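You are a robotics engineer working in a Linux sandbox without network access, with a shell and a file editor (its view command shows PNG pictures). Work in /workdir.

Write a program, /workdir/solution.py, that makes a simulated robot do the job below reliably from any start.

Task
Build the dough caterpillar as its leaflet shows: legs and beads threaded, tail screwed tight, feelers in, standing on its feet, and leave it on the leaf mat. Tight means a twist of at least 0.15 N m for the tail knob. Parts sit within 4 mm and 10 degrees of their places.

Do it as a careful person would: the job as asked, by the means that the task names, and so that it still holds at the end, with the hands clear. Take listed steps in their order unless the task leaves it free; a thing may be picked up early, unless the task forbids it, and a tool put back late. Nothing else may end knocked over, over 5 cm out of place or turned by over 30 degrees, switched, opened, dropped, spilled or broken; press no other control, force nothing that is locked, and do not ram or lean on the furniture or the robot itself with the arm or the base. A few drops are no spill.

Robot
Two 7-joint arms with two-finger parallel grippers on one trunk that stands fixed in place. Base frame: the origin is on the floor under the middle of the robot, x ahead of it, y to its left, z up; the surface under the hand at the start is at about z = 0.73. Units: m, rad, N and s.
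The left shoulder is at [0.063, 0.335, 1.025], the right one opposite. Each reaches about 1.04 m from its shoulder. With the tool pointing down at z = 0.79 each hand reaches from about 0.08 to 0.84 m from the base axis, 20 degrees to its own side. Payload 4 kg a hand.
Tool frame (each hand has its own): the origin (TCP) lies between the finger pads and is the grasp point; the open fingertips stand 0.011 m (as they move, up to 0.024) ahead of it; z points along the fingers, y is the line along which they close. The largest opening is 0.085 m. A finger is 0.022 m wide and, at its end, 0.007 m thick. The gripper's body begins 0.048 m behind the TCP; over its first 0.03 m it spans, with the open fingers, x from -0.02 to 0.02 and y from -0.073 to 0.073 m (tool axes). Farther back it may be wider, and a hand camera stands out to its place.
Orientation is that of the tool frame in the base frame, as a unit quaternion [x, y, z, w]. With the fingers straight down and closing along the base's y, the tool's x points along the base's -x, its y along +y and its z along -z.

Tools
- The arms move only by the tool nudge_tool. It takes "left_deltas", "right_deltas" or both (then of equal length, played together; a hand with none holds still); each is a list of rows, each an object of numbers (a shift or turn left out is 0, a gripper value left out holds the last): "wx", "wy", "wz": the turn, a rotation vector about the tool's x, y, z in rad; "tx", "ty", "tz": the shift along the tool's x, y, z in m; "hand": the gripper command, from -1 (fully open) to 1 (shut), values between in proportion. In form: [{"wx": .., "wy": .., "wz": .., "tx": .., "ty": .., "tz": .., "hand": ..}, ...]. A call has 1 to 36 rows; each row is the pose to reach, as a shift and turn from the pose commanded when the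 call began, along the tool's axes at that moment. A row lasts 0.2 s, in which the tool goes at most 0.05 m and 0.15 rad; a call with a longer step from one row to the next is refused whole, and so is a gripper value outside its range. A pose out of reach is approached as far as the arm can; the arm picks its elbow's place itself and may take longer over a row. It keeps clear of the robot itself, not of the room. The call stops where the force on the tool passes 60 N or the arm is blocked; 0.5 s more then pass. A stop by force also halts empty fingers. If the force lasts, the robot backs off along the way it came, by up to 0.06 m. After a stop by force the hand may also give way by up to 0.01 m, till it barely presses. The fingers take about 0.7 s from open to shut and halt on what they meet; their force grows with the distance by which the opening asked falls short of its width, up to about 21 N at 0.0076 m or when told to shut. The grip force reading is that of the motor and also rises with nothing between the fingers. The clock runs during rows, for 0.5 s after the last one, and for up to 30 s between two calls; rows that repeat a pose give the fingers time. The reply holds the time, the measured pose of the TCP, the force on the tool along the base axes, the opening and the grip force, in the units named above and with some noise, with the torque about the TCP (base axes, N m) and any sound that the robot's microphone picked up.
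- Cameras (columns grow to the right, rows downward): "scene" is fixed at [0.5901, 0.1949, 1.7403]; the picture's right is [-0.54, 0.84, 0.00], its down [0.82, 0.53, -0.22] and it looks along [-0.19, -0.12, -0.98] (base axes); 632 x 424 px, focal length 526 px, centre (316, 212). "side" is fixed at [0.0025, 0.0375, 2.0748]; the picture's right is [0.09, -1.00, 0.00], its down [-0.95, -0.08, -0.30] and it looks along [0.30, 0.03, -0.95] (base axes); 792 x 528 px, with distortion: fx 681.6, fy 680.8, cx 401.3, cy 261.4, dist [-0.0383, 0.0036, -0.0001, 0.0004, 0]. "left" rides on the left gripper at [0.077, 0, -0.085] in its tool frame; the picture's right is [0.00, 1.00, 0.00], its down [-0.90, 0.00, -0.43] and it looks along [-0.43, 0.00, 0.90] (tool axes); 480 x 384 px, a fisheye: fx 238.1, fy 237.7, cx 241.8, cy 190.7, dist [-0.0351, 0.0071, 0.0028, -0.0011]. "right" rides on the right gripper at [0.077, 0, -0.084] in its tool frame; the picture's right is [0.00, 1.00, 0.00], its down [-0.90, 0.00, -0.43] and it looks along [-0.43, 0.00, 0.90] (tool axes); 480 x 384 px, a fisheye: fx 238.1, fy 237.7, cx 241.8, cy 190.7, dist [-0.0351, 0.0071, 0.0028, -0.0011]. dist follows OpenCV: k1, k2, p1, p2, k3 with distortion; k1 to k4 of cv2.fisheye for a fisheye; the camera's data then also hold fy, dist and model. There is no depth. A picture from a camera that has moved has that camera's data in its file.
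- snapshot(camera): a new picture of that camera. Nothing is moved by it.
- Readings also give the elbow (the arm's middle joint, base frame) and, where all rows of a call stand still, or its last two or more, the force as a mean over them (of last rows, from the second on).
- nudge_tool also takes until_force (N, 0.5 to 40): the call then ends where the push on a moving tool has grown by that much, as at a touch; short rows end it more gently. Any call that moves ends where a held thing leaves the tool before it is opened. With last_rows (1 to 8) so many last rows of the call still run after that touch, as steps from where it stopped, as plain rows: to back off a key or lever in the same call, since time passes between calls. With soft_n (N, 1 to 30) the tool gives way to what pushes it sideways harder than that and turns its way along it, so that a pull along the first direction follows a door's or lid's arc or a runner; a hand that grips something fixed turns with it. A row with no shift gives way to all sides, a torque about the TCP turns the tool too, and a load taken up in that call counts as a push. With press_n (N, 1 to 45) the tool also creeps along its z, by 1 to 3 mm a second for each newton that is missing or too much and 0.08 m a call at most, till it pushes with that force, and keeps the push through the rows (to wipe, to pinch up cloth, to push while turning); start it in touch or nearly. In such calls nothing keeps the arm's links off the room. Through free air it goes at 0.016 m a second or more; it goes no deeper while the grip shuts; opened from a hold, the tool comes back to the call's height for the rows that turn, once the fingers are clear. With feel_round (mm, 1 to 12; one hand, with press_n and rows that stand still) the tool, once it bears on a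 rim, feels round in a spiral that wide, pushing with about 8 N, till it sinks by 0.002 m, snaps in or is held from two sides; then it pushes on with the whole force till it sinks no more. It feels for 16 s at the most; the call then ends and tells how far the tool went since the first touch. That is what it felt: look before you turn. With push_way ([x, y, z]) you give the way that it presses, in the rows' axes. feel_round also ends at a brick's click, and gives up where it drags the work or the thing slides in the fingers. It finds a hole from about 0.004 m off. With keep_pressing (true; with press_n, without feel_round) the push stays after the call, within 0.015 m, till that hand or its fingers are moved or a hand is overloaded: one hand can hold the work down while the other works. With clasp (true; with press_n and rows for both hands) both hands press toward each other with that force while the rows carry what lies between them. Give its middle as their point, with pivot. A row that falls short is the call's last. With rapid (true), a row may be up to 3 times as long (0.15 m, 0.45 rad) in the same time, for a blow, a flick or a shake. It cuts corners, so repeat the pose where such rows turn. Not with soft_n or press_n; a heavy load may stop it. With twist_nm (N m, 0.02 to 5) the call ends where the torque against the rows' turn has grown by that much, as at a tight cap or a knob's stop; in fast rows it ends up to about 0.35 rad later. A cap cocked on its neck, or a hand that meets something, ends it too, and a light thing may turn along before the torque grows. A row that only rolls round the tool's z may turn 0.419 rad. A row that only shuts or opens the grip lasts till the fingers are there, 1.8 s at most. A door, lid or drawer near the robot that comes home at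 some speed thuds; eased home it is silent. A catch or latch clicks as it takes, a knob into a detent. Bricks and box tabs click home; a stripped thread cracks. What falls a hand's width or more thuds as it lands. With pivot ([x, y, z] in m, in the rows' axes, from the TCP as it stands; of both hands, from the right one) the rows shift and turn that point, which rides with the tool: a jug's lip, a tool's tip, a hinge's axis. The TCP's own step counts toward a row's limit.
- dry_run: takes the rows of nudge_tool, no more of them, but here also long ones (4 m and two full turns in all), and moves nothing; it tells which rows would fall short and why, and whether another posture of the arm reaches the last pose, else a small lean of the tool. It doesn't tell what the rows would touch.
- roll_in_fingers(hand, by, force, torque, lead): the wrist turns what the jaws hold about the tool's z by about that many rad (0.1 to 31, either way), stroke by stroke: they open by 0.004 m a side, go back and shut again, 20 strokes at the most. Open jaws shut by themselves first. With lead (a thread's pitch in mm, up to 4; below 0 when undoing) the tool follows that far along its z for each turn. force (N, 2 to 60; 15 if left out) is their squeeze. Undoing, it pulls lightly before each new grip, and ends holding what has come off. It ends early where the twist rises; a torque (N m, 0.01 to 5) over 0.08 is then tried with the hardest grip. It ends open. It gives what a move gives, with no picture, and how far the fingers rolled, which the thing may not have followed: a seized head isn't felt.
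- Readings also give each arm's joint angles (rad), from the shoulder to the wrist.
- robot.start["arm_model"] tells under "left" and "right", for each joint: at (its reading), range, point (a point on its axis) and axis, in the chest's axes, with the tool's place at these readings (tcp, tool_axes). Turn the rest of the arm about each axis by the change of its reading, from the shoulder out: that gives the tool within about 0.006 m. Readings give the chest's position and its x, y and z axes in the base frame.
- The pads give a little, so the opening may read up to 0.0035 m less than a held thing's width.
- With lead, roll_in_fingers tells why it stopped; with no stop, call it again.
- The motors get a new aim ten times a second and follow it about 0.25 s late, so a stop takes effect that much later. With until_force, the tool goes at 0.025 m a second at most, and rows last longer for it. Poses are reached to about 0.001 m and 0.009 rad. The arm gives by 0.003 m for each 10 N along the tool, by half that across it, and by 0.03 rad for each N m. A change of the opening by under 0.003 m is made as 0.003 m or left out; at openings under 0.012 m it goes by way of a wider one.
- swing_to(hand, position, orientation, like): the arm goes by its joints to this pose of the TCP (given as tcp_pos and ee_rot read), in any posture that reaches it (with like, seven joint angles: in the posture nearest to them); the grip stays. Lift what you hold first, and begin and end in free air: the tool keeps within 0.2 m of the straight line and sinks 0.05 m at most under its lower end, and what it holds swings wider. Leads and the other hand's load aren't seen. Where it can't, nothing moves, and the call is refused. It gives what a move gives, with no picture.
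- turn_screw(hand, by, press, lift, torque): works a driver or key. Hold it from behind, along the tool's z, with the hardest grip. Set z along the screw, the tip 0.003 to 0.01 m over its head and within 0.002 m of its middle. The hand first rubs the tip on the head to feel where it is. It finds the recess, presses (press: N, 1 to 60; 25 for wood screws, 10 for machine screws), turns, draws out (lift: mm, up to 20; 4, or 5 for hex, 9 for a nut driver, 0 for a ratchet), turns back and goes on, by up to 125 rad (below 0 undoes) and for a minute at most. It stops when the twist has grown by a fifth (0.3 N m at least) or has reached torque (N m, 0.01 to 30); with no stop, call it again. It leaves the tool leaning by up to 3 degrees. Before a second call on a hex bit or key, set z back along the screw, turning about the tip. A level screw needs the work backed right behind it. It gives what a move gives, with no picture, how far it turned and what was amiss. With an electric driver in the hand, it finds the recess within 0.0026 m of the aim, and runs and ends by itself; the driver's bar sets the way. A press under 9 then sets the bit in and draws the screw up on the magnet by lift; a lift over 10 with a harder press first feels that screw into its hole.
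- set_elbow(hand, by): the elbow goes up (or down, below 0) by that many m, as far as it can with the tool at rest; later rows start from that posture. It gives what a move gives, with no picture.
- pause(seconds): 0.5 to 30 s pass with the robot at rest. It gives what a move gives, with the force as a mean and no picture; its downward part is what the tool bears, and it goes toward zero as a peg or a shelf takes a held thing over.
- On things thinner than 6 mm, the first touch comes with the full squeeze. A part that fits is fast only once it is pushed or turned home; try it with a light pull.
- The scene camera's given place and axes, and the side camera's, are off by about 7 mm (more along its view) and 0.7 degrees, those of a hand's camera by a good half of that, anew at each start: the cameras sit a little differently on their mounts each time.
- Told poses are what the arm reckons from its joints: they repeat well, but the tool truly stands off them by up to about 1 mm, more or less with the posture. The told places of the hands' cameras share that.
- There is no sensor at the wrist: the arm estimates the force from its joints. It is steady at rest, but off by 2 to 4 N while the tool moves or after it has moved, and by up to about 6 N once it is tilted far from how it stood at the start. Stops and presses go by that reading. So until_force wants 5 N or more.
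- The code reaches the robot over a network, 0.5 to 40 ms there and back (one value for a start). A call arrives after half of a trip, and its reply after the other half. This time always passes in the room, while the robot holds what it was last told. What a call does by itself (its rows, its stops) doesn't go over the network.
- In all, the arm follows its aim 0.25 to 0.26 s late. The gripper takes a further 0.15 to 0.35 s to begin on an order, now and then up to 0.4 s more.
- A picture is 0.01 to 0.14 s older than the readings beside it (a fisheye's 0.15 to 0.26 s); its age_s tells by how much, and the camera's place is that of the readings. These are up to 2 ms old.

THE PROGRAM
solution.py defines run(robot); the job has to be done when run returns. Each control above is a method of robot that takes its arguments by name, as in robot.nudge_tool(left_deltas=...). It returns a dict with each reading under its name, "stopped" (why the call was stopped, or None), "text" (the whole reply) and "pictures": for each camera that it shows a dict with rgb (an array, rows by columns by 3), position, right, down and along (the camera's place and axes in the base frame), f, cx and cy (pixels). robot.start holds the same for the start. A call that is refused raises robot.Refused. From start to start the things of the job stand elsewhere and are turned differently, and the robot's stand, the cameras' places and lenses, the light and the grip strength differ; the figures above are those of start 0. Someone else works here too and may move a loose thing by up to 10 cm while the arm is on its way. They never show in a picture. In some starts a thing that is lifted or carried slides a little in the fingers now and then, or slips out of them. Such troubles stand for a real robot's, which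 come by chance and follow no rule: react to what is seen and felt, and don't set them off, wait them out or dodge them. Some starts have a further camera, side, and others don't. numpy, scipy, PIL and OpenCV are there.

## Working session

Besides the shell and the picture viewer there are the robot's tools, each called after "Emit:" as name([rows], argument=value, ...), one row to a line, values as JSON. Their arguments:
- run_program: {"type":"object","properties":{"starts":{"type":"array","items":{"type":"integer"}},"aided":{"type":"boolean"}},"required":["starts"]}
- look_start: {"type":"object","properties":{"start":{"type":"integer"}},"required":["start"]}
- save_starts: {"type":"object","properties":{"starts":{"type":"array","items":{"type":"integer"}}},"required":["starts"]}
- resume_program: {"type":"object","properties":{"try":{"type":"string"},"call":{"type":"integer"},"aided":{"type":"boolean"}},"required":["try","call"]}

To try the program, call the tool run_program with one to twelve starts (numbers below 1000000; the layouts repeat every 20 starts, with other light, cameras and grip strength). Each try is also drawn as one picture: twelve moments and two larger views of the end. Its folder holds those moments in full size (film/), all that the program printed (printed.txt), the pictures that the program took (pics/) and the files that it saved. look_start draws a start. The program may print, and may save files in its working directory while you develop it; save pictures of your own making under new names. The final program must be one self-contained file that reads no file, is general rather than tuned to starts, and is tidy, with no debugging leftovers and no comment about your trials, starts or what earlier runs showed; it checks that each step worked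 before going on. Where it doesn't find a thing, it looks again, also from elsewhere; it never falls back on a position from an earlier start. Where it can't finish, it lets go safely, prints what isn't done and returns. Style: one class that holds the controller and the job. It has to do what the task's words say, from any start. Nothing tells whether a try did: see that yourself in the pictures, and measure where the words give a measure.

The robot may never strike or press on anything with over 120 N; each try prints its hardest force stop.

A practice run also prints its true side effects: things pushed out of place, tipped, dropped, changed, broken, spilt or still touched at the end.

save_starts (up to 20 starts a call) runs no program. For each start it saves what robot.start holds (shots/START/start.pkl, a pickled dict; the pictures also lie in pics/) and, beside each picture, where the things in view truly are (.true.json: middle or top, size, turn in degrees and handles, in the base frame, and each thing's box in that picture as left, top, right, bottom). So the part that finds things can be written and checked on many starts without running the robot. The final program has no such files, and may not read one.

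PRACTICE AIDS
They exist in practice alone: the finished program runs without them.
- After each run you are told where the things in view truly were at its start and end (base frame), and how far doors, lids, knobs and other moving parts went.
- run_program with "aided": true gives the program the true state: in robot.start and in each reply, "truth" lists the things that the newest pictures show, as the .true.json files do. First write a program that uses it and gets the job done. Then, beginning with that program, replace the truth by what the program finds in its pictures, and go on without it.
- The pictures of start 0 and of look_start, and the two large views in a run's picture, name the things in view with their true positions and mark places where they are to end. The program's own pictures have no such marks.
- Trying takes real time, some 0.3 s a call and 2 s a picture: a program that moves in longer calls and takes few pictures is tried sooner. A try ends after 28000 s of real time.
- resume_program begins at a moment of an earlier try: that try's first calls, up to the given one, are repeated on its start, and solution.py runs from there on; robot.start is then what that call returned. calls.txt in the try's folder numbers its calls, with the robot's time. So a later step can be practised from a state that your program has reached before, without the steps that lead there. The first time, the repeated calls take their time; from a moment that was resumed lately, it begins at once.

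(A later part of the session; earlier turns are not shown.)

```bash
cd /workdir && cat src/a_geometry.py src/b_shapes.py src/d_finding.py
```

```text
"""Builds the dough caterpillar of the leaflet and leaves it standing on the leaf mat.

The head is stood on the mat with its rod up, the legs and beads are threaded from above, and
the tail knob is screwed on while the other hand holds a leg. The caterpillar is then tipped
onto its feet and gets its feelers. Everything is found with the two hand cameras, by fitting
the outlines of the parts to the edges in the pictures.
"""
from itertools import product
from types import SimpleNamespace as Record

import cv2
import numpy as np
from numpy.linalg import inv, norm
from scipy.spatial.transform import Rotation

MM = 0.001
DEG = np.pi / 180
UP = np.array([0.0, 0.0, 1.0])
HANDS = ("left", "right")
TABLE = 0.73
MAT, MAT_TOP = (0.2, 0.4), TABLE + 2 * MM
LEAFLET_WIDTH, LEAFLET_HEIGHT, LEAFLET_SLOPE = 0.42, 0.265, 0.72
TURNS = np.arange(0, 360, 30) * DEG


# ------------------------------------------------------------------ poses, as 4 x 4 matrices

def frame(position=(0, 0, 0), turn=(0, 0, 0)):
    """The pose with that position and rotation vector; stacks of them give stacks."""
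    position, turn = np.broadcast_arrays(np.asarray(position, float), np.asarray(turn, float))
    pose = np.zeros(turn.shape[:-1] + (4, 4))
    matrices = Rotation.from_rotvec(turn.reshape(-1, 3).copy()).as_matrix()
    pose[..., :3, :3] = matrices.reshape(turn.shape + (3,))
    pose[..., :3, 3] = position
    pose[..., 3, 3] = 1
    return pose


def origin(pose):
    return pose[..., :3, 3]


def turn_of(pose):
    turns = Rotation.from_matrix(pose[..., :3, :3].reshape(-1, 3, 3)).as_rotvec()
    return turns.reshape(pose.shape[:-2] + (3,))


def apply(pose, points):
    return points @ np.swapaxes(pose[..., :3, :3], -1, -2) + pose[..., None, :3, 3]


def moved(pose, shift):
    return frame(shift) @ pose


def placed(pose, position):
    return moved(pose, position - origin(pose))


def at_height(pose, z):
    return moved(pose, np.multiply.outer(z - pose[..., 2, 3], UP))


def upright(position, yaw=0.0):
    return frame(position, np.multiply.outer(yaw, UP))


def aim(position, heading, lean=0.0):
    """A tool pose, fingers down, that leans them toward the heading and its camera away."""
    return upright(position, heading) @ frame(turn=(0, np.pi - lean, 0))


def tipped(position, heading, tilt=np.pi / 2):
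    """The pose of a part whose z is tipped toward the heading; lying flat, its x points down."""
    return upright(position, heading) @ frame(turn=(0, tilt, 0))


def heading_of(pose):
    """The heading with which aim, upright or tipped makes a pose."""
    return np.arctan2(-pose[..., 0, 1], pose[..., 1, 1])


def level_axes(pose):
    return upright((0, 0, 0), heading_of(pose))[:3, :3]


def stands(pose):
    return abs(pose[2, 2]) > 0.9


def toward(heading):
    return np.array([np.cos(heading), np.sin(heading), 0.0])


def wrap(angle):
    return (angle + np.pi) % (2 * np.pi) - np.pi


def unit(vectors):
    return vectors / np.maximum(norm(vectors, axis=-1, keepdims=True), 1e-12)


def apart(one, other):
    """The level distance between two poses."""
    return norm((origin(one) - origin(other))[..., :2], axis=-1)


def between(start, end, swing, share):
    """The pose a share of the way along a straight move that swings so far about the vertical."""
    rest = turn_of(inv(start) @ upright((0, 0, 0), -swing) @ end)
    pose = upright((0, 0, 0), swing * share) @ start @ frame(turn=rest * share)
    return placed(pose, origin(start) + (origin(end) - origin(start)) * share)


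def difference(one, other):
    """How far two poses are apart, and by what angle."""
    step = inv(one) @ other
    return norm(origin(step)), norm(turn_of(step))


# ------------------------------------------------------------------ the parts

# A shape is a list of convex pieces. Each has a mix of red, green and blue that reads higher
# inside its outline than outside. A piece that is `facing` somewhere is a hole in a surface.
MIX = {"blue": (-1, 0, 1), "orange": (1, 0, -1), "red": (1, -1, 0), "purple": (0, -3, 2.4),
       "pale": (0, 0, 2), "cream": (1, -2, 1), "wood": (2, 0, -2), "brown": (0.1, -1.3, 0),
       "dark": (-0.4, -0.5, -0.3), "dark blue": (0, -0.5, -1), "dark orange": (-1, -0.3, 0),
       "dark red": (-1.2, 0, 0)}
# Hue in degrees, saturation and brightness, each from and to, with the table taken for white.
COLOURS = {"blue": (180, 230, 0.45, 1, 0.2, 2), "orange": (18, 55, 0.6, 1, 0.4, 2),
           "red": (-25, 12, 0.52, 1, 0.25, 2), "purple": (240, 300, 0.28, 1, 0.2, 2),
           "brown": (-25, 32, 0.1, 0.6, 0.17, 0.72), "green": (80, 160, 0.09, 1, 0.3, 2),
           "wood": (10, 50, 0.2, 0.6, 0.45, 1.1)}


def piece(points, colour=None, facing=None):
    mix = None if colour is None else np.array(MIX[colour], float)
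    return Record(points=np.asarray(points, float) * MM, mix=mix, facing=facing)


def lathe(profile, sides=36):
    angles = np.arange(sides) * 2 * np.pi / sides
    return np.array([(r * np.cos(a), r * np.sin(a), z) for r, z in profile for a in angles])


def ball(radius, half_length, centre=0.0):
    angles = np.linspace(-1, 1, 13) * np.arcsin(half_length / radius)
    return lathe(zip(radius * np.cos(angles), centre + radius * np.sin(angles)))


def box(xs, ys, zs):
    return np.array([(x, y, z) for x in xs for y in ys for z in zs], float)


def plate(corners, side=1):
    return np.array([(x, side * y, z) for x, y in corners for z in (-5, 5)], float)


def posed(shape, pose):
    return [Record(points=apply(pose, each.points), mix=each.mix,
                   facing=None if each.facing is None else pose[:3, :3] @ each.facing)
            for each in shape]


def bead(colour):
    bores = [piece(lathe([(6.9, 16 * end)]), f"dark {colour}", end * UP) for end in (1, -1)]
    return [piece(ball(22.1, 18), colour)] + bores


def feeler(length):
    return [piece(ball(7.5, 7.5), "red"),
            piece(lathe([(3, 0), (3, 2.5 - length), (2, -length)], 16), "wood")]


def rod(start, colour="wood"):
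    """The rod, from so many mm above the head's middle up to its tip."""
    shaft = [piece(box((-4.5, 4.5), (-4.5, 4.5), (start, 224)), colour)] if start < 224 else []
    return shaft + [piece(lathe([(3.6, max(start, 224)), (3.6, 243), (2.8, 244)], 16), colour)]


def mouths(plain=1.0):
    """The holes in the head; the less plain they are, the more squarely they have to be seen."""
    return [piece([hole + (side * 0.467 * y, y, z) for y, z, _ in lathe([(3.4, 0)], 16)], "dark",
                  plain * unit(hole)) for hole, side in zip(HOLES / MM, (1, -1))]


# Each part's z runs along the rod, toward the tail, and its x toward the feet.
HUB = [(-14, 8.5), (-8.8, 14), (4.9, 14), (14, 4)]
SHANK = [(4.9, 14), (25.3, 21.8), (34, 21.8), (34, 11.5), (14, 4), (4.9, 4)]
TOE = [(25.3, 21.8), (27.2, 29), (31.5, 29), (34, 26), (34, 21.8)]
LEG = ([piece(np.r_[plate(HUB), plate(HUB, -1)], "brown")]
       + [piece(plate(corners, side), "brown") for corners in (SHANK, TOE) for side in (1, -1)]
       + [piece(box((-4.8, 4.8), (-4.8, 4.8), [5 * end]), "dark", end * UP) for end in (1, -1)])
KNOB = [piece(lathe([(15, -17), (16, -3.5), (14, 3), (10, 8), (6.7, 13), (1.5, 16)]), "purple")]
STICK = 51.5 * MM                      # from the middle of a feeler's ball to its foot
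FEELER = feeler(51.5)
HEAD_BACK, ROD_TIP = 21 * MM, 244 * MM  # along the rod, from the middle of the head
HOLES = np.array([(-24.3, 11.35, -1.2), (-24.3, -11.35, -1.2)]) * MM
HOLE_DEPTH = 17 * MM
HEAD = [piece(ball(27, 21), "cream")] + mouths()
BLOCK = [piece(box((-21, 69), (-20, 20), (-56.5, -34.5)), "wood")]   # about one of its feelers
# The open gripper as its own camera sees it: pad, finger, knuckle, links and palm, in tool axes.
GRIPPER = [piece(np.multiply(corners, (1, side, 1)), "dark") for side in (1, -1) for corners in (
    [(11.4, 48.5, -1.6), (11.3, 48.6, 6.2), (9.9, 41.6, 8.1), (-10.1, 42.3, 9.3),
     (-9.5, 41.8, -27)],
    [(7.7, 55.2, -25.1), (7.5, 55.3, -1.9), (7.4, 53.4, 3.1)],
    [(11.8, 56.3, -36), (12.9, 54.5, -32.9), (12.6, 52.5, -30.1)],
    [(8.1, 67.3, -35.3), (7.3, 60.9, -32.4)],
    [(12.6, 69.6, -66.7), (12.4, 73.1, -41.3), (12.4, 72.5, -38.7), (12.6, 70.2, -36.5),
     (13.1, 65.7, -35.9), (11.4, 62.3, -37.6)],
    [(-10.6, 61, -41.5), (-11, 58.2, -65.4)],
    [(17.9, 29.3, -67.7), (17.5, 40, -55.4), (17.5, 31.3, -47.7), (18.1, 20.7, -60)],
    [(8.8, 23.6, -56.4), (9, 20.1, -53.1), (8.9, 16.2, -51.2)],
    [(11.1, 16.3, -49.7), (11, 7.8, -49.7), (10.8, 3.8, -50.7)])]


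SPINS = upright((0, 0, 0), TURNS)


def kind_of_part(shape, colour, symmetries, ways, soft=False, **measures):
    """A kind of part; its symmetries are the turns after which it is the same.

    It is put in place in one of so many ways round. Its measures, in mm: the radius; the height
    of its middle when standing and lying; the least and greatest width of its patch of colour;
    the opening with which the fingers come, what they shut to at one try after another, and
    the least that they read with it gripped.
    """
    return Record(shape=shape, colour=colour, symmetries=symmetries, round=len(symmetries) > 1,
                  ways=SPINS[::len(SPINS) // ways], soft=soft,
                  **{name: np.multiply(value, MM) for name, value in measures.items()})


# A bead is soft and a firm grip narrows its bore, so it is held lightly and square to the rod.
PARTS = {
    "leg": kind_of_part(LEG, "brown", SPINS[:1], 1, radius=32, standing=5, lying=5,
                        patch=(25, 65), opening=48, squeezes=[0], gripped=25),
    "knob": kind_of_part(KNOB, "purple", SPINS, 12, radius=17, standing=17, lying=16,
                         patch=(24, 50), opening=55, squeezes=[0], gripped=28),
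    "feeler": kind_of_part(FEELER, "red", SPINS, 12, radius=9, standing=56.5, lying=7.5,
                           patch=(9, 23), opening=35, squeezes=[9], gripped=11),
    **{colour: kind_of_part(bead(colour), colour, np.r_[SPINS, SPINS @ frame(turn=(np.pi, 0, 0))],
                            4, soft=True, radius=23, standing=18, lying=22,
                            patch=(32, 68), opening=64, squeezes=[40, 40, 38.5], gripped=37)
       for colour in ("blue", "orange", "red")}}
ORDER = ("leg", "blue", "orange", "leg", "red", "blue", "leg", "orange", "knob")
LENGTHS = np.array([2 * PARTS[kind].standing for kind in ORDER])
TOPS = HEAD_BACK + np.r_[0, np.cumsum(LENGTHS)]    # where so many parts end, from the head's middle
PLACES = frame(np.outer(TOPS[:-1] + LENGTHS / 2, UP))
STANDING, LYING = MAT_TOP + HEAD_BACK, MAT_TOP + 34 * MM   # the height of the head's middle


def body_shape(count):
    """The head and its rod with so many parts on it."""
    return HEAD + rod(21) + [each for kind, place in zip(ORDER[:count], PLACES)
                             for each in posed(PARTS[kind].shape, place) if each.facing is None]


# ------------------------------------------------------------------ finding things

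def obstacle(xs, ys, zs, radius=0.0, slope=0.0):
    """A box, given by ranges or single values, that is widened by the radius and may lean back."""
    return Record(low=np.array([np.min(each) for each in (xs, ys, zs)]),
                  high=np.array([np.max(each) for each in (xs, ys, zs)]),
                  radius=radius, slope=slope)


def clearest(fits):
    return max(fits, key=lambda found: found[1], default=(None, 0.0))


def find_mount(view):
    """The camera's pose in the tool's frame, from the open gripper's outline, and the score."""
    view = from_tool(view)
    view.blanks = []
    seen, score = clearest(
        fit([view], posed(GRIPPER, inv(view.pose)), view.pose @ frame((0, 0, depth * MM)),
            (3, 3, 6, 0.4, 0.4, 0.4), (16, 12, 8, 5, 3, 2, 2, 2), view.pose[:3, :3], 0)
        for depth in (-8, -4, 0, 4, 8))
    return view.pose @ inv(seen) @ view.pose, score


def find_mat(views):
    """The middle of the mat, with y along its length and x away from the robot."""
    greens = [patch.points[:, :2] for view in views for patch in patches(view, "green", MAT_TOP)
              if patch.width > 0.1]
    if not greens:
        return []
    hull = cv2.convexHull(np.concatenate(greens).astype(np.float32))
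    shape = Record(**cv2.moments(hull))
    mat = upright((shape.m10 / shape.m00, shape.m01 / shape.m00, MAT_TOP),
                  np.arctan2(-2 * shape.mu11, shape.mu02 - shape.mu20) / 2)
    # In a glaring picture only the leaf shows, which is a little smaller than the mat.
    sides = np.ptp(hull[:, 0] @ mat[:2, :2], axis=0)
    return [mat] if np.allclose(sides, np.subtract(MAT, 0.015), atol=0.045) else []


def on_mat(mat, points, margin=0.0):
    return (abs(apply(inv(mat), points)[..., :2]) < np.divide(MAT, 2) - margin).all()


def find_leaflet(views, mat):
    """The leaflet as an obstacle: its print is the busiest stretch of the slope behind the mat."""
    foot, step = mat[0, 3] + MAT[0] / 2 + 0.025, 2 * MM
    ys, heights = np.meshgrid(np.arange(-0.4, 0.45, step), np.arange(0.02, 0.2, step))
    grid = np.stack([foot + LEAFLET_SLOPE * heights, ys, TABLE + heights], axis=-1)
    busy = sum((abs(np.gradient(sample(view, project(view, grid)).sum(axis=2), axis=0)) > 0.08)
               .sum(axis=0) for view in views)
    middle = ys[0, np.argmax(np.convolve(busy, np.ones(int((LEAFLET_WIDTH - 0.02) / step)), "same"))]
    return obstacle((foot - 0.015, 2), middle + np.array([-0.5, 0.5]) * (LEAFLET_WIDTH + 0.02),
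                    (0, TABLE + LEAFLET_HEIGHT), slope=LEAFLET_SLOPE)


def find_column(views, count):
    """Where the colours of the standing rod, with so many parts on it, line up best."""
    bands = [(PARTS[kind].colour, place[2, 3]) for kind, place in zip(ORDER[:count], PLACES)]
    bands += [("wood", height) for height in np.arange(TOPS[count] + 10 * MM, ROD_TIP, 20 * MM)]
    grid = np.stack(np.meshgrid(np.arange(0.25, 0.8, 3 * MM), np.arange(-0.4, 0.45, 3 * MM),
                                STANDING), axis=-1)[:, :, 0]
    votes = sum(coloured(sample(view, project(view, grid + height * UP)), colour).astype(float)
                for colour, height in bands for view in views)
    return grid.reshape(-1, 3)[np.argmax(cv2.blur(votes, (3, 3)))]


def body_guesses(views, count):
    """Poses that the head may have with so many parts on its rod, standing or lying."""
    yield from upright(find_column(views, count), TURNS if count else TURNS[:1])
    for view in views if count == len(ORDER) else ():
        for tail in sized_patches(view, PARTS["knob"], LYING):
            for middle in sized_patches(view, PARTS["red"], LYING):
                along = unit(tail.middle - middle.middle)
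                yield tipped(tail.middle - PLACES[-1, 2, 3] * along, np.arctan2(along[1], along[0]))


def find_body(views, count, last):
    """The head's pose, with so many parts on its rod: where it last was, or else anywhere."""
    shape, slack = body_shape(count), (6, 6, 0.5, 0.1, 0.1, 6 if count else 0.1)
    expected = [] if last is None else last @ SPINS if count and stands(last) else [last]
    for guesses in (expected, body_guesses(views, count)):
        pose, score = clearest(fit(views, shape, guess, slack) for guess in guesses)
        if score > 0.5:
            return [pose]
    return []


def is_there(views, part, pose):
    """Whether the views show that part at that pose."""
    pose, score = fit(views, part.shape, pose, (1, 1, 2, 1, 1, 2), (3, 2))
    shape = posed(part.shape, pose)
    return score > 0.4 and np.mean([cover(view, shape, part.colour) for view in views]) > 0.4


def has_feeler(views, place):
    """Whether the views show a feeler in that place, in which it may lean a little."""
    pose, score = fit(views, feeler(34), place, (4, 4, 2, 8, 8, 0.1))
    off, top = origin(inv(place) @ pose), posed(FEELER[:1], pose)
    return (score > 0.4 and norm(off[:2]) < 10 * MM and abs(off[2]) < 5 * MM
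            and np.mean([cover(view, top, "red") for view in views]) > 0.4)


def sized_patches(view, part, z):
    return [patch for patch in patches(view, part.colour, z)
            if part.patch[0] < patch.width < part.patch[1]]


def part_guesses(view, kind, mat):
    """For each patch that may be such a part: the shapes and poses that it may have."""
    part = PARTS[kind]
    for high, low in zip(patches(view, part.colour, TABLE + part.standing),
                         patches(view, part.colour, TABLE + part.lying)):
        steep = unit(origin(view.pose) - high.middle)[2] > 0.5
        if not (steep and part.patch[0] < low.width and high.width < part.patch[1]):
            continue
        high, low = (patch.middle + (MAT_TOP - TABLE) * on_mat(mat, low.middle[None]) * UP
                     for patch in (high, low))
        if kind == "leg":
            yield [(LEG, upright(high - 10 * MM * toward(turn), turn)) for turn in TURNS]
        elif kind == "feeler":
            yield ([(FEELER + BLOCK, upright(high, turn)) for turn in TURNS]
                   + [(FEELER, tipped(low, turn * DEG, 85 * DEG)) for turn in range(0, 360, 15)])
        else:
            yield ([(part.shape, upright(high))]
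                   + [(part.shape, tipped(low, turn, tilt * DEG))
                      for turn in TURNS for tilt in (90, 55)[:1 + part.soft]])


def fit_loose(views, part, shape, guess, mm, degrees, reaches=(8, 5, 3, 2)):
    """Fits a part that rests on the table. A bead may rest on its round side at any tilt."""
    turn = 0.1 if part.round and stands(guess) and shape is part.shape else degrees
    slack = (mm, mm, 0.4, 0.1, turn if part.soft else 0.1, turn)
    return fit(views, shape, guess, slack, reaches, level_axes(guess))


def find_parts(views, kind, mat):
    """The poses of the loose parts of a kind that the views show."""
    part, found = PARTS[kind], []
    for view in views:
        for options in part_guesses(view, kind, mat):
            fits = [fit_loose([view], part, shape, guess, 8, 15) for shape, guess in options]
            # A lying part has fewer marks to match, so it has to fit by far the better.
            pose, score = clearest((pose, score * (1 if stands(pose) else 0.87))
                                   for pose, score in fits)
            if score > 0.65:
                found.append((pose, score / norm(origin(pose) - origin(view.pose))))
    poses = []
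    for pose, _ in sorted(found, key=lambda each: -each[1]):
        if all(apart(pose, other) > part.radius for other in poses):
            poses.append(pose)
    return poses


def find_obstacles(views):
    """Cylinders round all that may be a loose part."""
    found = []
    for view, part in product(views, PARTS.values()):
        for patch in sized_patches(view, part, TABLE + part.standing):
            if all(norm(patch.middle[:2] - other.low[:2]) > 10 * MM for other in found):
                top = TABLE + part.standing + part.lying
                found.append(obstacle(*patch.middle[:2], (0, top), part.radius))
    return found
```

```bash
cd /workdir && cat src/e_arms.py dev/d2.py dev/lib.py dev/t47.py; grep -n "^def " src/c_seeing.py
```

```text
# ------------------------------------------------------------------ the arms

JOINT_MARGINS = np.array([0.4, 0.3, 0.4, 0.25, 0.4, 0.25, 0.45])


def arm_model(start, hand):
    model, chest = start["arm_model"][hand], np.array(start["chest position"])
    turn = Rotation.from_matrix(np.transpose(model["tool_axes"])).as_rotvec()
    return Record(at=np.array(model["at"]), limits=np.transpose(model["range"]),
                  points=chest + model["point"], axes=unit(np.array(model["axis"])),
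                  tool=frame(chest + model["tcp"], turn))


def forward(arm, joints):
    """For rows of joint angles: the tool's pose, and each axis as a point and a direction."""
    links = frame(arm.points, (joints - arm.at)[..., None] * arm.axes) @ frame(-arm.points)
    for joint in range(1, 7):
        links[:, joint] = links[:, joint - 1] @ links[:, joint]
    return (links[:, -1] @ arm.tool, apply(links, arm.points[:, None])[:, :, 0],
            (links[..., :3, :3] @ arm.axes[..., None])[..., 0])


def follow(arm, joints, goals, steps=20):
    """Foresees straight moves from rows of joint angles to as many goals.

    Each move swings about the vertical by the way round that suits the arm better. Its strain
    is 0 for an arm at ease and 1 at a joint's limit.
    """
    count = len(joints)
    joints, goals = np.r_[joints, joints], np.r_[goals, goals]
    start = forward(arm, joints)[0]
    swing = wrap(heading_of(goals) - heading_of(start))
    swing[count:] -= np.copysign(2 * np.pi, swing[count:])
    strain, tools, bones = np.zeros(2 * count), [], []
    for share in np.minimum(np.arange(1, steps + 3) / steps, 1):
        tool, points, axes = forward(arm, joints)
        wanted = between(start, goals, swing, share)
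        error = np.c_[origin(wanted) - origin(tool), turn_of(wanted @ inv(tool))]
        slopes = np.concatenate([np.cross(axes, origin(tool)[:, None] - points), axes], axis=2)
        damped = slopes.swapaxes(1, 2) @ slopes + 1e-4 * np.eye(6)
        joints = joints + (slopes @ np.linalg.solve(damped, error[..., None]))[..., 0]
        room = np.minimum(joints - arm.limits[0], arm.limits[1] - joints)
        straight_elbow, straight_wrist = 1.5 - joints[:, 3] / 0.4, 0.6 - abs(joints[:, 5]) / 0.6
        strain = np.max([strain, (1 - room / JOINT_MARGINS).max(axis=1), straight_elbow,
                         straight_wrist], axis=0)
        tools.append(wanted)
        bones.append(points[:, 3:6])
    strain += norm(error[:, :3], axis=1) / 0.01
    effort = strain + 0.05 * abs(swing)
    rows = np.arange(count) + count * (effort[count:] + 0.2 < effort[:count])
    return Record(joints=joints[rows], swing=swing[rows], strain=strain[rows],
                  tools=np.stack(tools, axis=1)[rows], bones=np.stack(bones, axis=1)[rows])


def hand_balls(opening):
    """Balls that fill the hand from its fingertips to the wrist: x, y, z and radius."""
    half = opening / 2 / MM
    sides = [(x, half + 4, z, 6) for x in (-6, 6) for z in (17, 3)] + [
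        (0, half + 8, -12, 12), (0, half + 14, -35, 18), (0, 50, -60, 24), (78, 8, -102, 27)]
    middle = [(0, 0, -72, 24), (-36, 0, -100, 26), (45, 0, -110, 25), (0, 0, -120, 42),
              (0, 0, -170, 45), (0, 0, -220, 48), (0, 0, -265, 50)]
    return np.r_[sides, np.multiply(sides, (1, -1, 1, 1)), middle] * MM


def foresee(arm, joints, route, opening, obstacles, taken=None):
    """The joint angles after rows of routes, and a cost for their strain and their nearness.

    taken are the poses of the things that the routes are to pick up, which are no obstacles.
    """
    balls = hand_balls(opening)
    radii = np.r_[balls[:, 3], 0.095, 0.055, 0.055]   # with the elbow and the wrist's joints
    strain, cost, gaps = 0, 0, np.full((len(obstacles), len(joints)), np.inf)
    for goals in route:
        move = follow(arm, joints, goals)
        joints, strain = move.joints, np.maximum(strain, move.strain)
        cost += 0.06 * abs(move.swing) + norm(origin(goals) - origin(move.tools[:, 0]), axis=1)
        move.bones[:, :, 0, :2] -= 0.1 * move.tools[..., :2, 2]   # the elbow leans with the hand
        centres = np.concatenate([apply(move.tools, balls[:, :3]), move.bones], axis=2)
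        for gap, each in zip(gaps, obstacles):
            sheared = centres - (centres[..., 2:] - TABLE) * (each.slope, 0, 0)
            outside = np.maximum(each.low - sheared, sheared - each.high)
            beside, beyond = norm(np.maximum(outside[..., :2], 0), axis=-1), outside[..., 2]
            beside += np.minimum(outside[..., :2].max(axis=-1), 0) - each.radius
            distance = (np.hypot(np.maximum(beside, 0), np.maximum(beyond, 0))
                        + np.minimum(np.maximum(beside, beyond), 0))
            np.minimum(gap, (distance - radii).min(axis=(1, 2)), out=gap)
    for gap, each in zip(gaps, obstacles):
        counts = (taken is None or each.high[2] > TABLE + 0.07
                  or norm(origin(taken)[:, :2] - each.low[:2], axis=1) > each.radius)
        cost += counts * 3 * np.maximum(1 - gap / 0.015, 0) ** 2
    return joints, cost + 4 * strain ** 2
import pickle as _pk, time as _time, inspect as _insp, traceback as _tb
_LOG=open('log.txt','w')
np.set_printoptions(precision=2,suppress=True,linewidth=220)
def _six(F): return np.r_[origin(F)/MM,turn_of(F)/DEG].round(1)
def log(*a): print(*a,file=_LOG,flush=True)
def _callers(n=3):
    names=[f.function for f in _insp.stack(0)[2:9] if not f.function.startswith('<') and f.function not in('look','call','play','move','wrapped')]
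    return '<'.join(names[:n])
_fit=fit
def fit(views,shape,guess,slack,*a,**k):
    pose,score=_fit(views,shape,guess,slack,*a,**k)
    c=_insp.currentframe().f_back.f_code.co_name
    if c in('pick_up','find_top','face_head','find_holes'):
        log(f'      fit {c} score {score:.2f} shift {(origin(pose)-origin(guess))/MM} turn {turn_of(pose@inv(guess))/DEG} -> {origin(pose)/MM}')
    if c=='look_at_load': DEV.steady=score
    return pose,score
_is=is_there
def is_there(views,part,pose):
    p,score=_fit(views,part.shape,pose,(1,1,2,1,1,2),(3,2)); cov=[cover(v,posed(part.shape,p),part.colour) for v in views]
    r=_is(views,part,pose)
    if r or score>0.3 or min(cov)>0.3: log(f'      is_there {part.colour} z {pose[2,3]:.3f} score {score:.2f} cover {np.array(cov)} dz {(p[2,3]-pose[2,3])/MM:.1f} {r}')
    return r
_hf=has_feeler
def has_feeler(views,place):
    pose,score=_fit(views,feeler(34),place,(4,4,2,8,8,.1)); r=_hf(views,place)
    if score>0.25: log(f'      has_feeler score {score:.2f} off {origin(inv(place)@pose)/MM} cover {np.array([cover(v,posed(FEELER[:1],pose),"red") for v in views])} {r}')
    return r
_fp=find_parts
def find_parts(views,kind,mat):
    r=_fp(views,kind,mat); log(f'      find_parts {kind} {len(views)} views:',[(_six(p)[:2].tolist(),round(heading_of(p)/DEG),'up' if stands(p) else 'LYING') for p in r]); return r
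class Dev(Builder):
    n=0; ncall=0
    def t(self): return f"[{self.readings['t']:.0f}s c{self.ncall}]"
    def call(self,name,**k):
        self.ncall+=1
        super().call(name,**k); r=self.readings
        if r['stopped'] or name not in('nudge_tool','pause'):
            h=k.get('hand') or ('left' if 'left_deltas' in k else 'right')
            extra=[l for l in r['text'].split('\n') if l.startswith(('fingers','strokes','stopped','sound'))]
            log('     ',self.t(),name,_callers(2),h,r[h+'_tcp_pos'],'F',r[h+'_contact_force'],'w',r[h+'_gripper_width'],[e[:110] for e in extra])
        if name=='set_elbow': log('      elbows',r['left_elbow'],r['right_elbow'])
        if r['left_elbow'][1]>0.39: log('      ELBOW',self.t(),_callers(2),r['left_elbow'])
        for l in r['text'].split('\n'):
            if 'sound' in l.lower() or 'heard' in l.lower(): log('      SOUND',self.t(),l)
    def play(self,hand,steps,**o):
        wanted=self.aims[hand]@frame(steps[-1][:3],steps[-1][3:])
        r=super().play(hand,steps,**o); e=inv(wanted)@self.tool(hand)
        if not r and (norm(origin(e))>1.5*MM or norm(turn_of(e))>1*DEG): log('      off',self.t(),_callers(2),hand,_six(e),'q',self.joints(hand)[0])
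        return r
    def grip(self,hand,opening):
        super().grip(hand,opening)
        if self.opening(hand)>opening+0.0005 and opening<0.08: log('      grip',self.t(),hand,_callers(1),round(opening,4),'->',self.opening(hand),self.readings[hand+'_finger_force'])
    def grip_force(self,hand):
        f=super().grip_force(hand); log('      force',self.t(),hand,round(f,2),self.opening(hand)); return f
    def state(self): return {k:v for k,v in vars(self).items() if k not in('robot','views','readings')}
    def look(self,hand):
        self.call("pause", seconds=0.5)
        r=self.robot.snapshot(camera=hand); p=r['pictures'][hand]; tag=_callers(2); self.ncall+=1
        q=dict(p); q['rgb']=cv2.imencode('.png',p['rgb'])[1]
        _pk.dump((q,{k:v for k,v in self.readings.items() if k!='pictures'},r.get('truth'),self.state()),open(f'snap_{self.n:03d}_{hand}_{tag.replace("<","-")}.pkl','wb'))
        log(f'    look {self.n}',self.t(),hand,tag); self.n+=1; self.truth=r.get('truth')
        return make_view(p, self.tool(hand), self.opening(hand), self.mounts.get(hand))
    def look_at_load(self,load,*a):
        before=load.held; v=super().look_at_load(load,*a); self.last_load=load
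        log('      held %.2f'%self.steady,_six(load.grip@load.held),'change',_six(inv(before)@load.held),'w',self.opening(load.hand),self.true_off(self.tool(load.hand)@load.held,load.part)); return v
    def true_off(self,pose,part):
        if not self.truth: return ''
        c=(pose@frame({'brown':(0.01,0,0)}.get(part.colour,(0,0,-0.0215) if part is PARTS['feeler'] else (0,0,0))))[:3,3]
        t=min((t for t in self.truth if 'centre' in t),key=lambda t:norm(np.array(t['centre'])-c))
        return f"true-est {(np.array(t['centre'])-c)/MM} tilt {t.get('tilt')} yaw {t['yaw']} vs {heading_of(pose)/DEG:.0f}"
    def plan(self,errand,poses):
        p=super().plan(errand,poses); G=p.pose@p.grip
        log(f"    plan {errand.kind} {p.hand} cost {p.cost:.1f} toll {p.toll:.1f} from {origin(p.pose)[:2]/MM} heading {heading_of(G)/DEG:.0f} lean {np.arccos(-G[2,2])/DEG:.0f} to {origin(p.end)/MM} heading {heading_of(p.end@p.grip)/DEG:.0f} {'high' if p.route[0][2,3]>1 else ''}"); return p
    def find_turn(self,hand):
        super().find_turn(hand); log('      turn',round(heading_of(self.body)/DEG,1),[(t['centre'],t['yaw']) for t in self.truth or [] if 'head' in t['name']])
    def survey(self):
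        super().survey()
        log('SURVEY',self.t(),_time.strftime('%H:%M:%S'),'count',self.count,'body',origin(self.body)/MM,round(heading_of(self.body)/DEG,1),'squared',self.squared,'tight',self.tight,'feelers',self.feelers,'mat',_six(self.mat)[[0,1,5]],'leaflet',round((self.leaflet.low[1]+self.leaflet.high[1])/2,3),'next',[n for n,_ in self.steps_left()[:1]])
        self.surveys=getattr(self,'surveys',0)+1; key=(self.count,self.squared,self.tight,len(self.feelers),stands(self.body))
        self.same=self.same+1 if key==getattr(self,'key',0) else 0; self.key=key
        if self.same>MAX_SAME: _print('stuck'); raise SystemExit
        _pk.dump(self.state(),open(f'state_{self.ncall:04d}.pkl','wb'))
_print=print
def print(*a,**k):
    if 'file' in k: return _print(*a,**k)
    _print(DEV.t(),*a); log('PRINT',DEV.t(),*a)
    if str(a[0]).startswith('Setback'):
        log(''.join(_tb.format_exc().splitlines(True)[-14:-1:1]) if 0 else [f.name for f in _tb.extract_tb(__import__('sys').exc_info()[2])])
        DEV.setbacks+=1
        if DEV.setbacks>=MAX_SETBACKS: raise SystemExit
MAX_SETBACKS=5
MAX_SAME=4
RESUME=None
def run(robot):
    global DEV
    if RESUME and robot.start['t']>1:
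        state=_pk.loads(RESUME); DEV=Dev.__new__(Dev); vars(DEV).update(state); DEV.robot=robot; DEV.readings=robot.start; DEV.views=[]
    else: DEV=Dev(robot)
    DEV.setbacks=0; DEV.truth=None
    try: DEV.build()
    except SystemExit: _print('given up')
    log('END',DEV.t(),_time.strftime('%H:%M:%S'))
import sys,glob,pickle,json,os,time
sys.path.insert(0,'/workdir/dev')
src=''.join(open(f).read() for f in sorted(glob.glob('/workdir/src/[a-y]_*.py')))
open(f'/workdir/job{os.getpid()}.tmp','w').write(src); os.replace(f'/workdir/job{os.getpid()}.tmp','/workdir/job.py')
sys.path.insert(0,'/workdir')
from job import *
import job
from snaps import sheet,snap
np.set_printoptions(precision=4,suppress=True,linewidth=200)
def tool_of(rd,h): return frame(rd[h+'_tcp_pos'],Rotation.from_quat(rd[h+'_ee_rot']).as_rotvec())
def start_view(s,h,mount=None):
    st=pickle.load(open(f'/workdir/shots/{s}/start.pkl','rb'))
    v=make_view(st['pictures'][h],tool_of(st,h),st[h+'_gripper_width'],mount); v.raw=st['pictures'][h]['rgb']
    return v,json.load(open(f'/workdir/shots/{s}/pics/000_{h}.true.json'))['things']
def snap_view(run,n,mounts=None):
    f=glob.glob(f'/workdir/runs/{run:03d}_*/snap_{n:03d}_*')[0]; h='left' if '_left_' in f else 'right'
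    p,rd,tr=pickle.load(open(f,'rb'))
    v=make_view(p,tool_of(rd,h),rd[h+'_gripper_width'],mounts[h] if mounts else None); v.raw=p['rgb']; v.hand=h; v.tag=os.path.basename(f)[5:-4]
    return v,tr
def colour_at(v,C):
    px=project(v,np.array([C+[.016*np.cos(a),.016*np.sin(a),.012] for a in range(6)]))
    c=sample(v,px[None]); return max(('blue','orange','red'),key=lambda k:coloured(c,k).sum())
def true_pose(t):
    C=np.array(t.get('centre',t.get('top'))); a=t['yaw']*DEG; n=t['name']
    if n=='leaf mat': return upright(C,a+np.pi/2)
    if n=='leg piece': return upright(C-0.01*toward(a),a)
    if n=='caterpillar head': return upright([*C[:2],0.753],a)
    if n=='feeler': return upright(C+0.0215*UP,a)
    return upright(C,a)
def true_shape(v,t):
    n=t['name']
    if n=='dough bead': return PARTS[colour_at(v,np.array(t['centre']))].shape
    return {'leg piece':LEG,'caterpillar head':body_shape(0),'feeler':FEELER,'tail knob':KNOB}.get(n)
def draw(v,shape,zoom=4,hidden=None,crop=True,size=None,reach=2,gamma=0.8):
    pts,px,nm,mx=outline(v,shape+v.blanks)
    im=(255*(v.raw/255.)**gamma).astype('u1')
    if not len(px): return im
    off,w=edges(v,px,nm,mx,reach)
    lo=np.maximum(px.min(0)-12,0).astype(int) if crop else np.array([0,0]); hi=(px.max(0)+12).astype(int) if crop else np.array([480,384])
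    im=im[lo[1]:hi[1],lo[0]:hi[0]]
    if size: zoom=size/max(im.shape[:2])
    im=cv2.resize(im,None,fx=zoom,fy=zoom,interpolation=cv2.INTER_CUBIC)
    for p,o,k in zip(px,off,w):
        q=((p-lo+0.5)*zoom-0.5); cv2.circle(im,tuple(np.round(q*8).astype(int)),9,(0,255,0) if k>.5 and abs(o)<1 else (255,0,255),-1,cv2.LINE_AA,3)
    return im
def show(ims,cols=4,names=None,out='/workdir/v/a.png'): cv2.imwrite(out,sheet(ims,cols,names)[...,::-1])
def six(F): return np.r_[origin(F)/MM,turn_of(F)/DEG].round(2)
def run_view(folder,n,mounts):
    f=glob.glob(f'/workdir/runs/{folder}/snap_{n:03d}_*')[0]; h='left' if '_left_' in f else 'right'
    p,rd,tr=pickle.load(open(f,'rb'))
    v=make_view(p,tool_of(rd,h),rd[h+'_gripper_width'],mounts[h]); v.raw=p['rgb']; v.hand=h; v.tag=os.path.basename(f)[5:-4]; v.rd=rd
    return v,tr
MOUNTS=pickle.load(open('/workdir/v/mounts2.pkl','rb'))
NAMES={'leg':'leg piece','knob':'tail knob','feeler':'feeler','blue':'dough bead','orange':'dough bead','red':'dough bead'}
def yaw_of(p): return np.arctan2(p[1,0],p[0,0])
def shot(folder,n):
    f=(glob.glob(f'/workdir/runs/{folder}/snap_{n:03d}_*') or glob.glob(f'/workdir/runs/{folder}*/snap_{n:03d}_*'))[0]; h='left' if '_left_' in f else 'right'
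    p,rd,tr,st=pickle.load(open(f,'rb')); p['rgb']=cv2.imdecode(p['rgb'],1)
    v=make_view(p,tool_of(rd,h),rd[h+'_gripper_width'],st['mounts'].get(h)); v.raw=p['rgb']; v.hand=h; v.tag=os.path.basename(f)[5:-4]; v.rd=rd; v.truth=tr; v.st=Record(**st)
    return v
def builder_of(v):
    b=Builder.__new__(Builder); vars(b).update(vars(v.st)); b.readings=v.rd; b.views=[]; return b
def raws(folder,ns,cols=4):
    vs=[shot(folder,n) for n in ns]; show([v.raw for v in vs],cols,[v.tag[:40] for v in vs])
exec(open('dev/lib.py').read())
vs=[shot('040_start6',n) for n in (86,87)]
b=builder_of(vs[-1]); b.views=vs[-2:]; b.count=8
for spot in ((-0.045,0.06),(0,0.06),(-0.045,0),(0,0)):
  for L in (40,50):
    grip=PLACES[3]@upright((0,0,0),np.pi)@grip_on((-29.3*MM,0,0),6,L*DEG)
    row=[]
    for turn in (60,75,90,105,120,135):
        goal=b.mat@upright((*spot,HEAD_BACK),turn*DEG); off=frame((0,0,-0.09))
        e=goal@grip
        route=[x[None] for x in (overhead(e@off),e@off,e)]
        j,c=foresee(b.arms['left'],b.joints('left'),route,WIDE,b.surroundings('left'))
        el=forward(b.arms['left'],j)[1][0,3]
        row.append(f'{turn}: {c[0]:.1f} {el.round(2)}')
    print(spot,L,' | '.join(row))
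for turn in (75,90,105,120):
  for spot in ((-0.045,0.06),(0,0)):
    goal=b.mat@upright((*spot,HEAD_BACK),turn*DEG)
    headings = heading_of(b.body) + np.arange(-45, 46, 15) * DEG
    grasps = b.on_head(headings); ends = goal @ inv(b.body) @ grasps
    route = [overhead(grasps @ STAND_OFF), grasps @ STAND_OFF, grasps, ends, ends @ STAND_OFF, overhead(ends @ STAND_OFF)]
    print(turn,spot,[foresee(b.arms[h], b.joints(h).repeat(len(grasps), axis=0), route, WIDE, b.surroundings(h))[1].round(1) for h in HANDS])
5:def make_view(picture, tool, opening, mount=None):
23:def fingers(opening):
34:def hiding(view, shape):
40:def from_tool(view):
46:def stretch(view, angle):
50:def project(view, points):
56:def sight(view, pixels):
65:def in_picture(view, pixels, margin=6):
71:def sample(view, pixels):
76:def coloured(rgb, colour):
83:def patches(view, colour, z):
102:def outline(view, shape, spacing=2.5):
144:def edges(view, pixels, normals, mixes, reach):
159:def fit(views, shape, guess, slack, reaches=(8, 5, 3, 2, 2), axes=np.eye(3), give=MM):
195:def cover(view, shape, colour):
```

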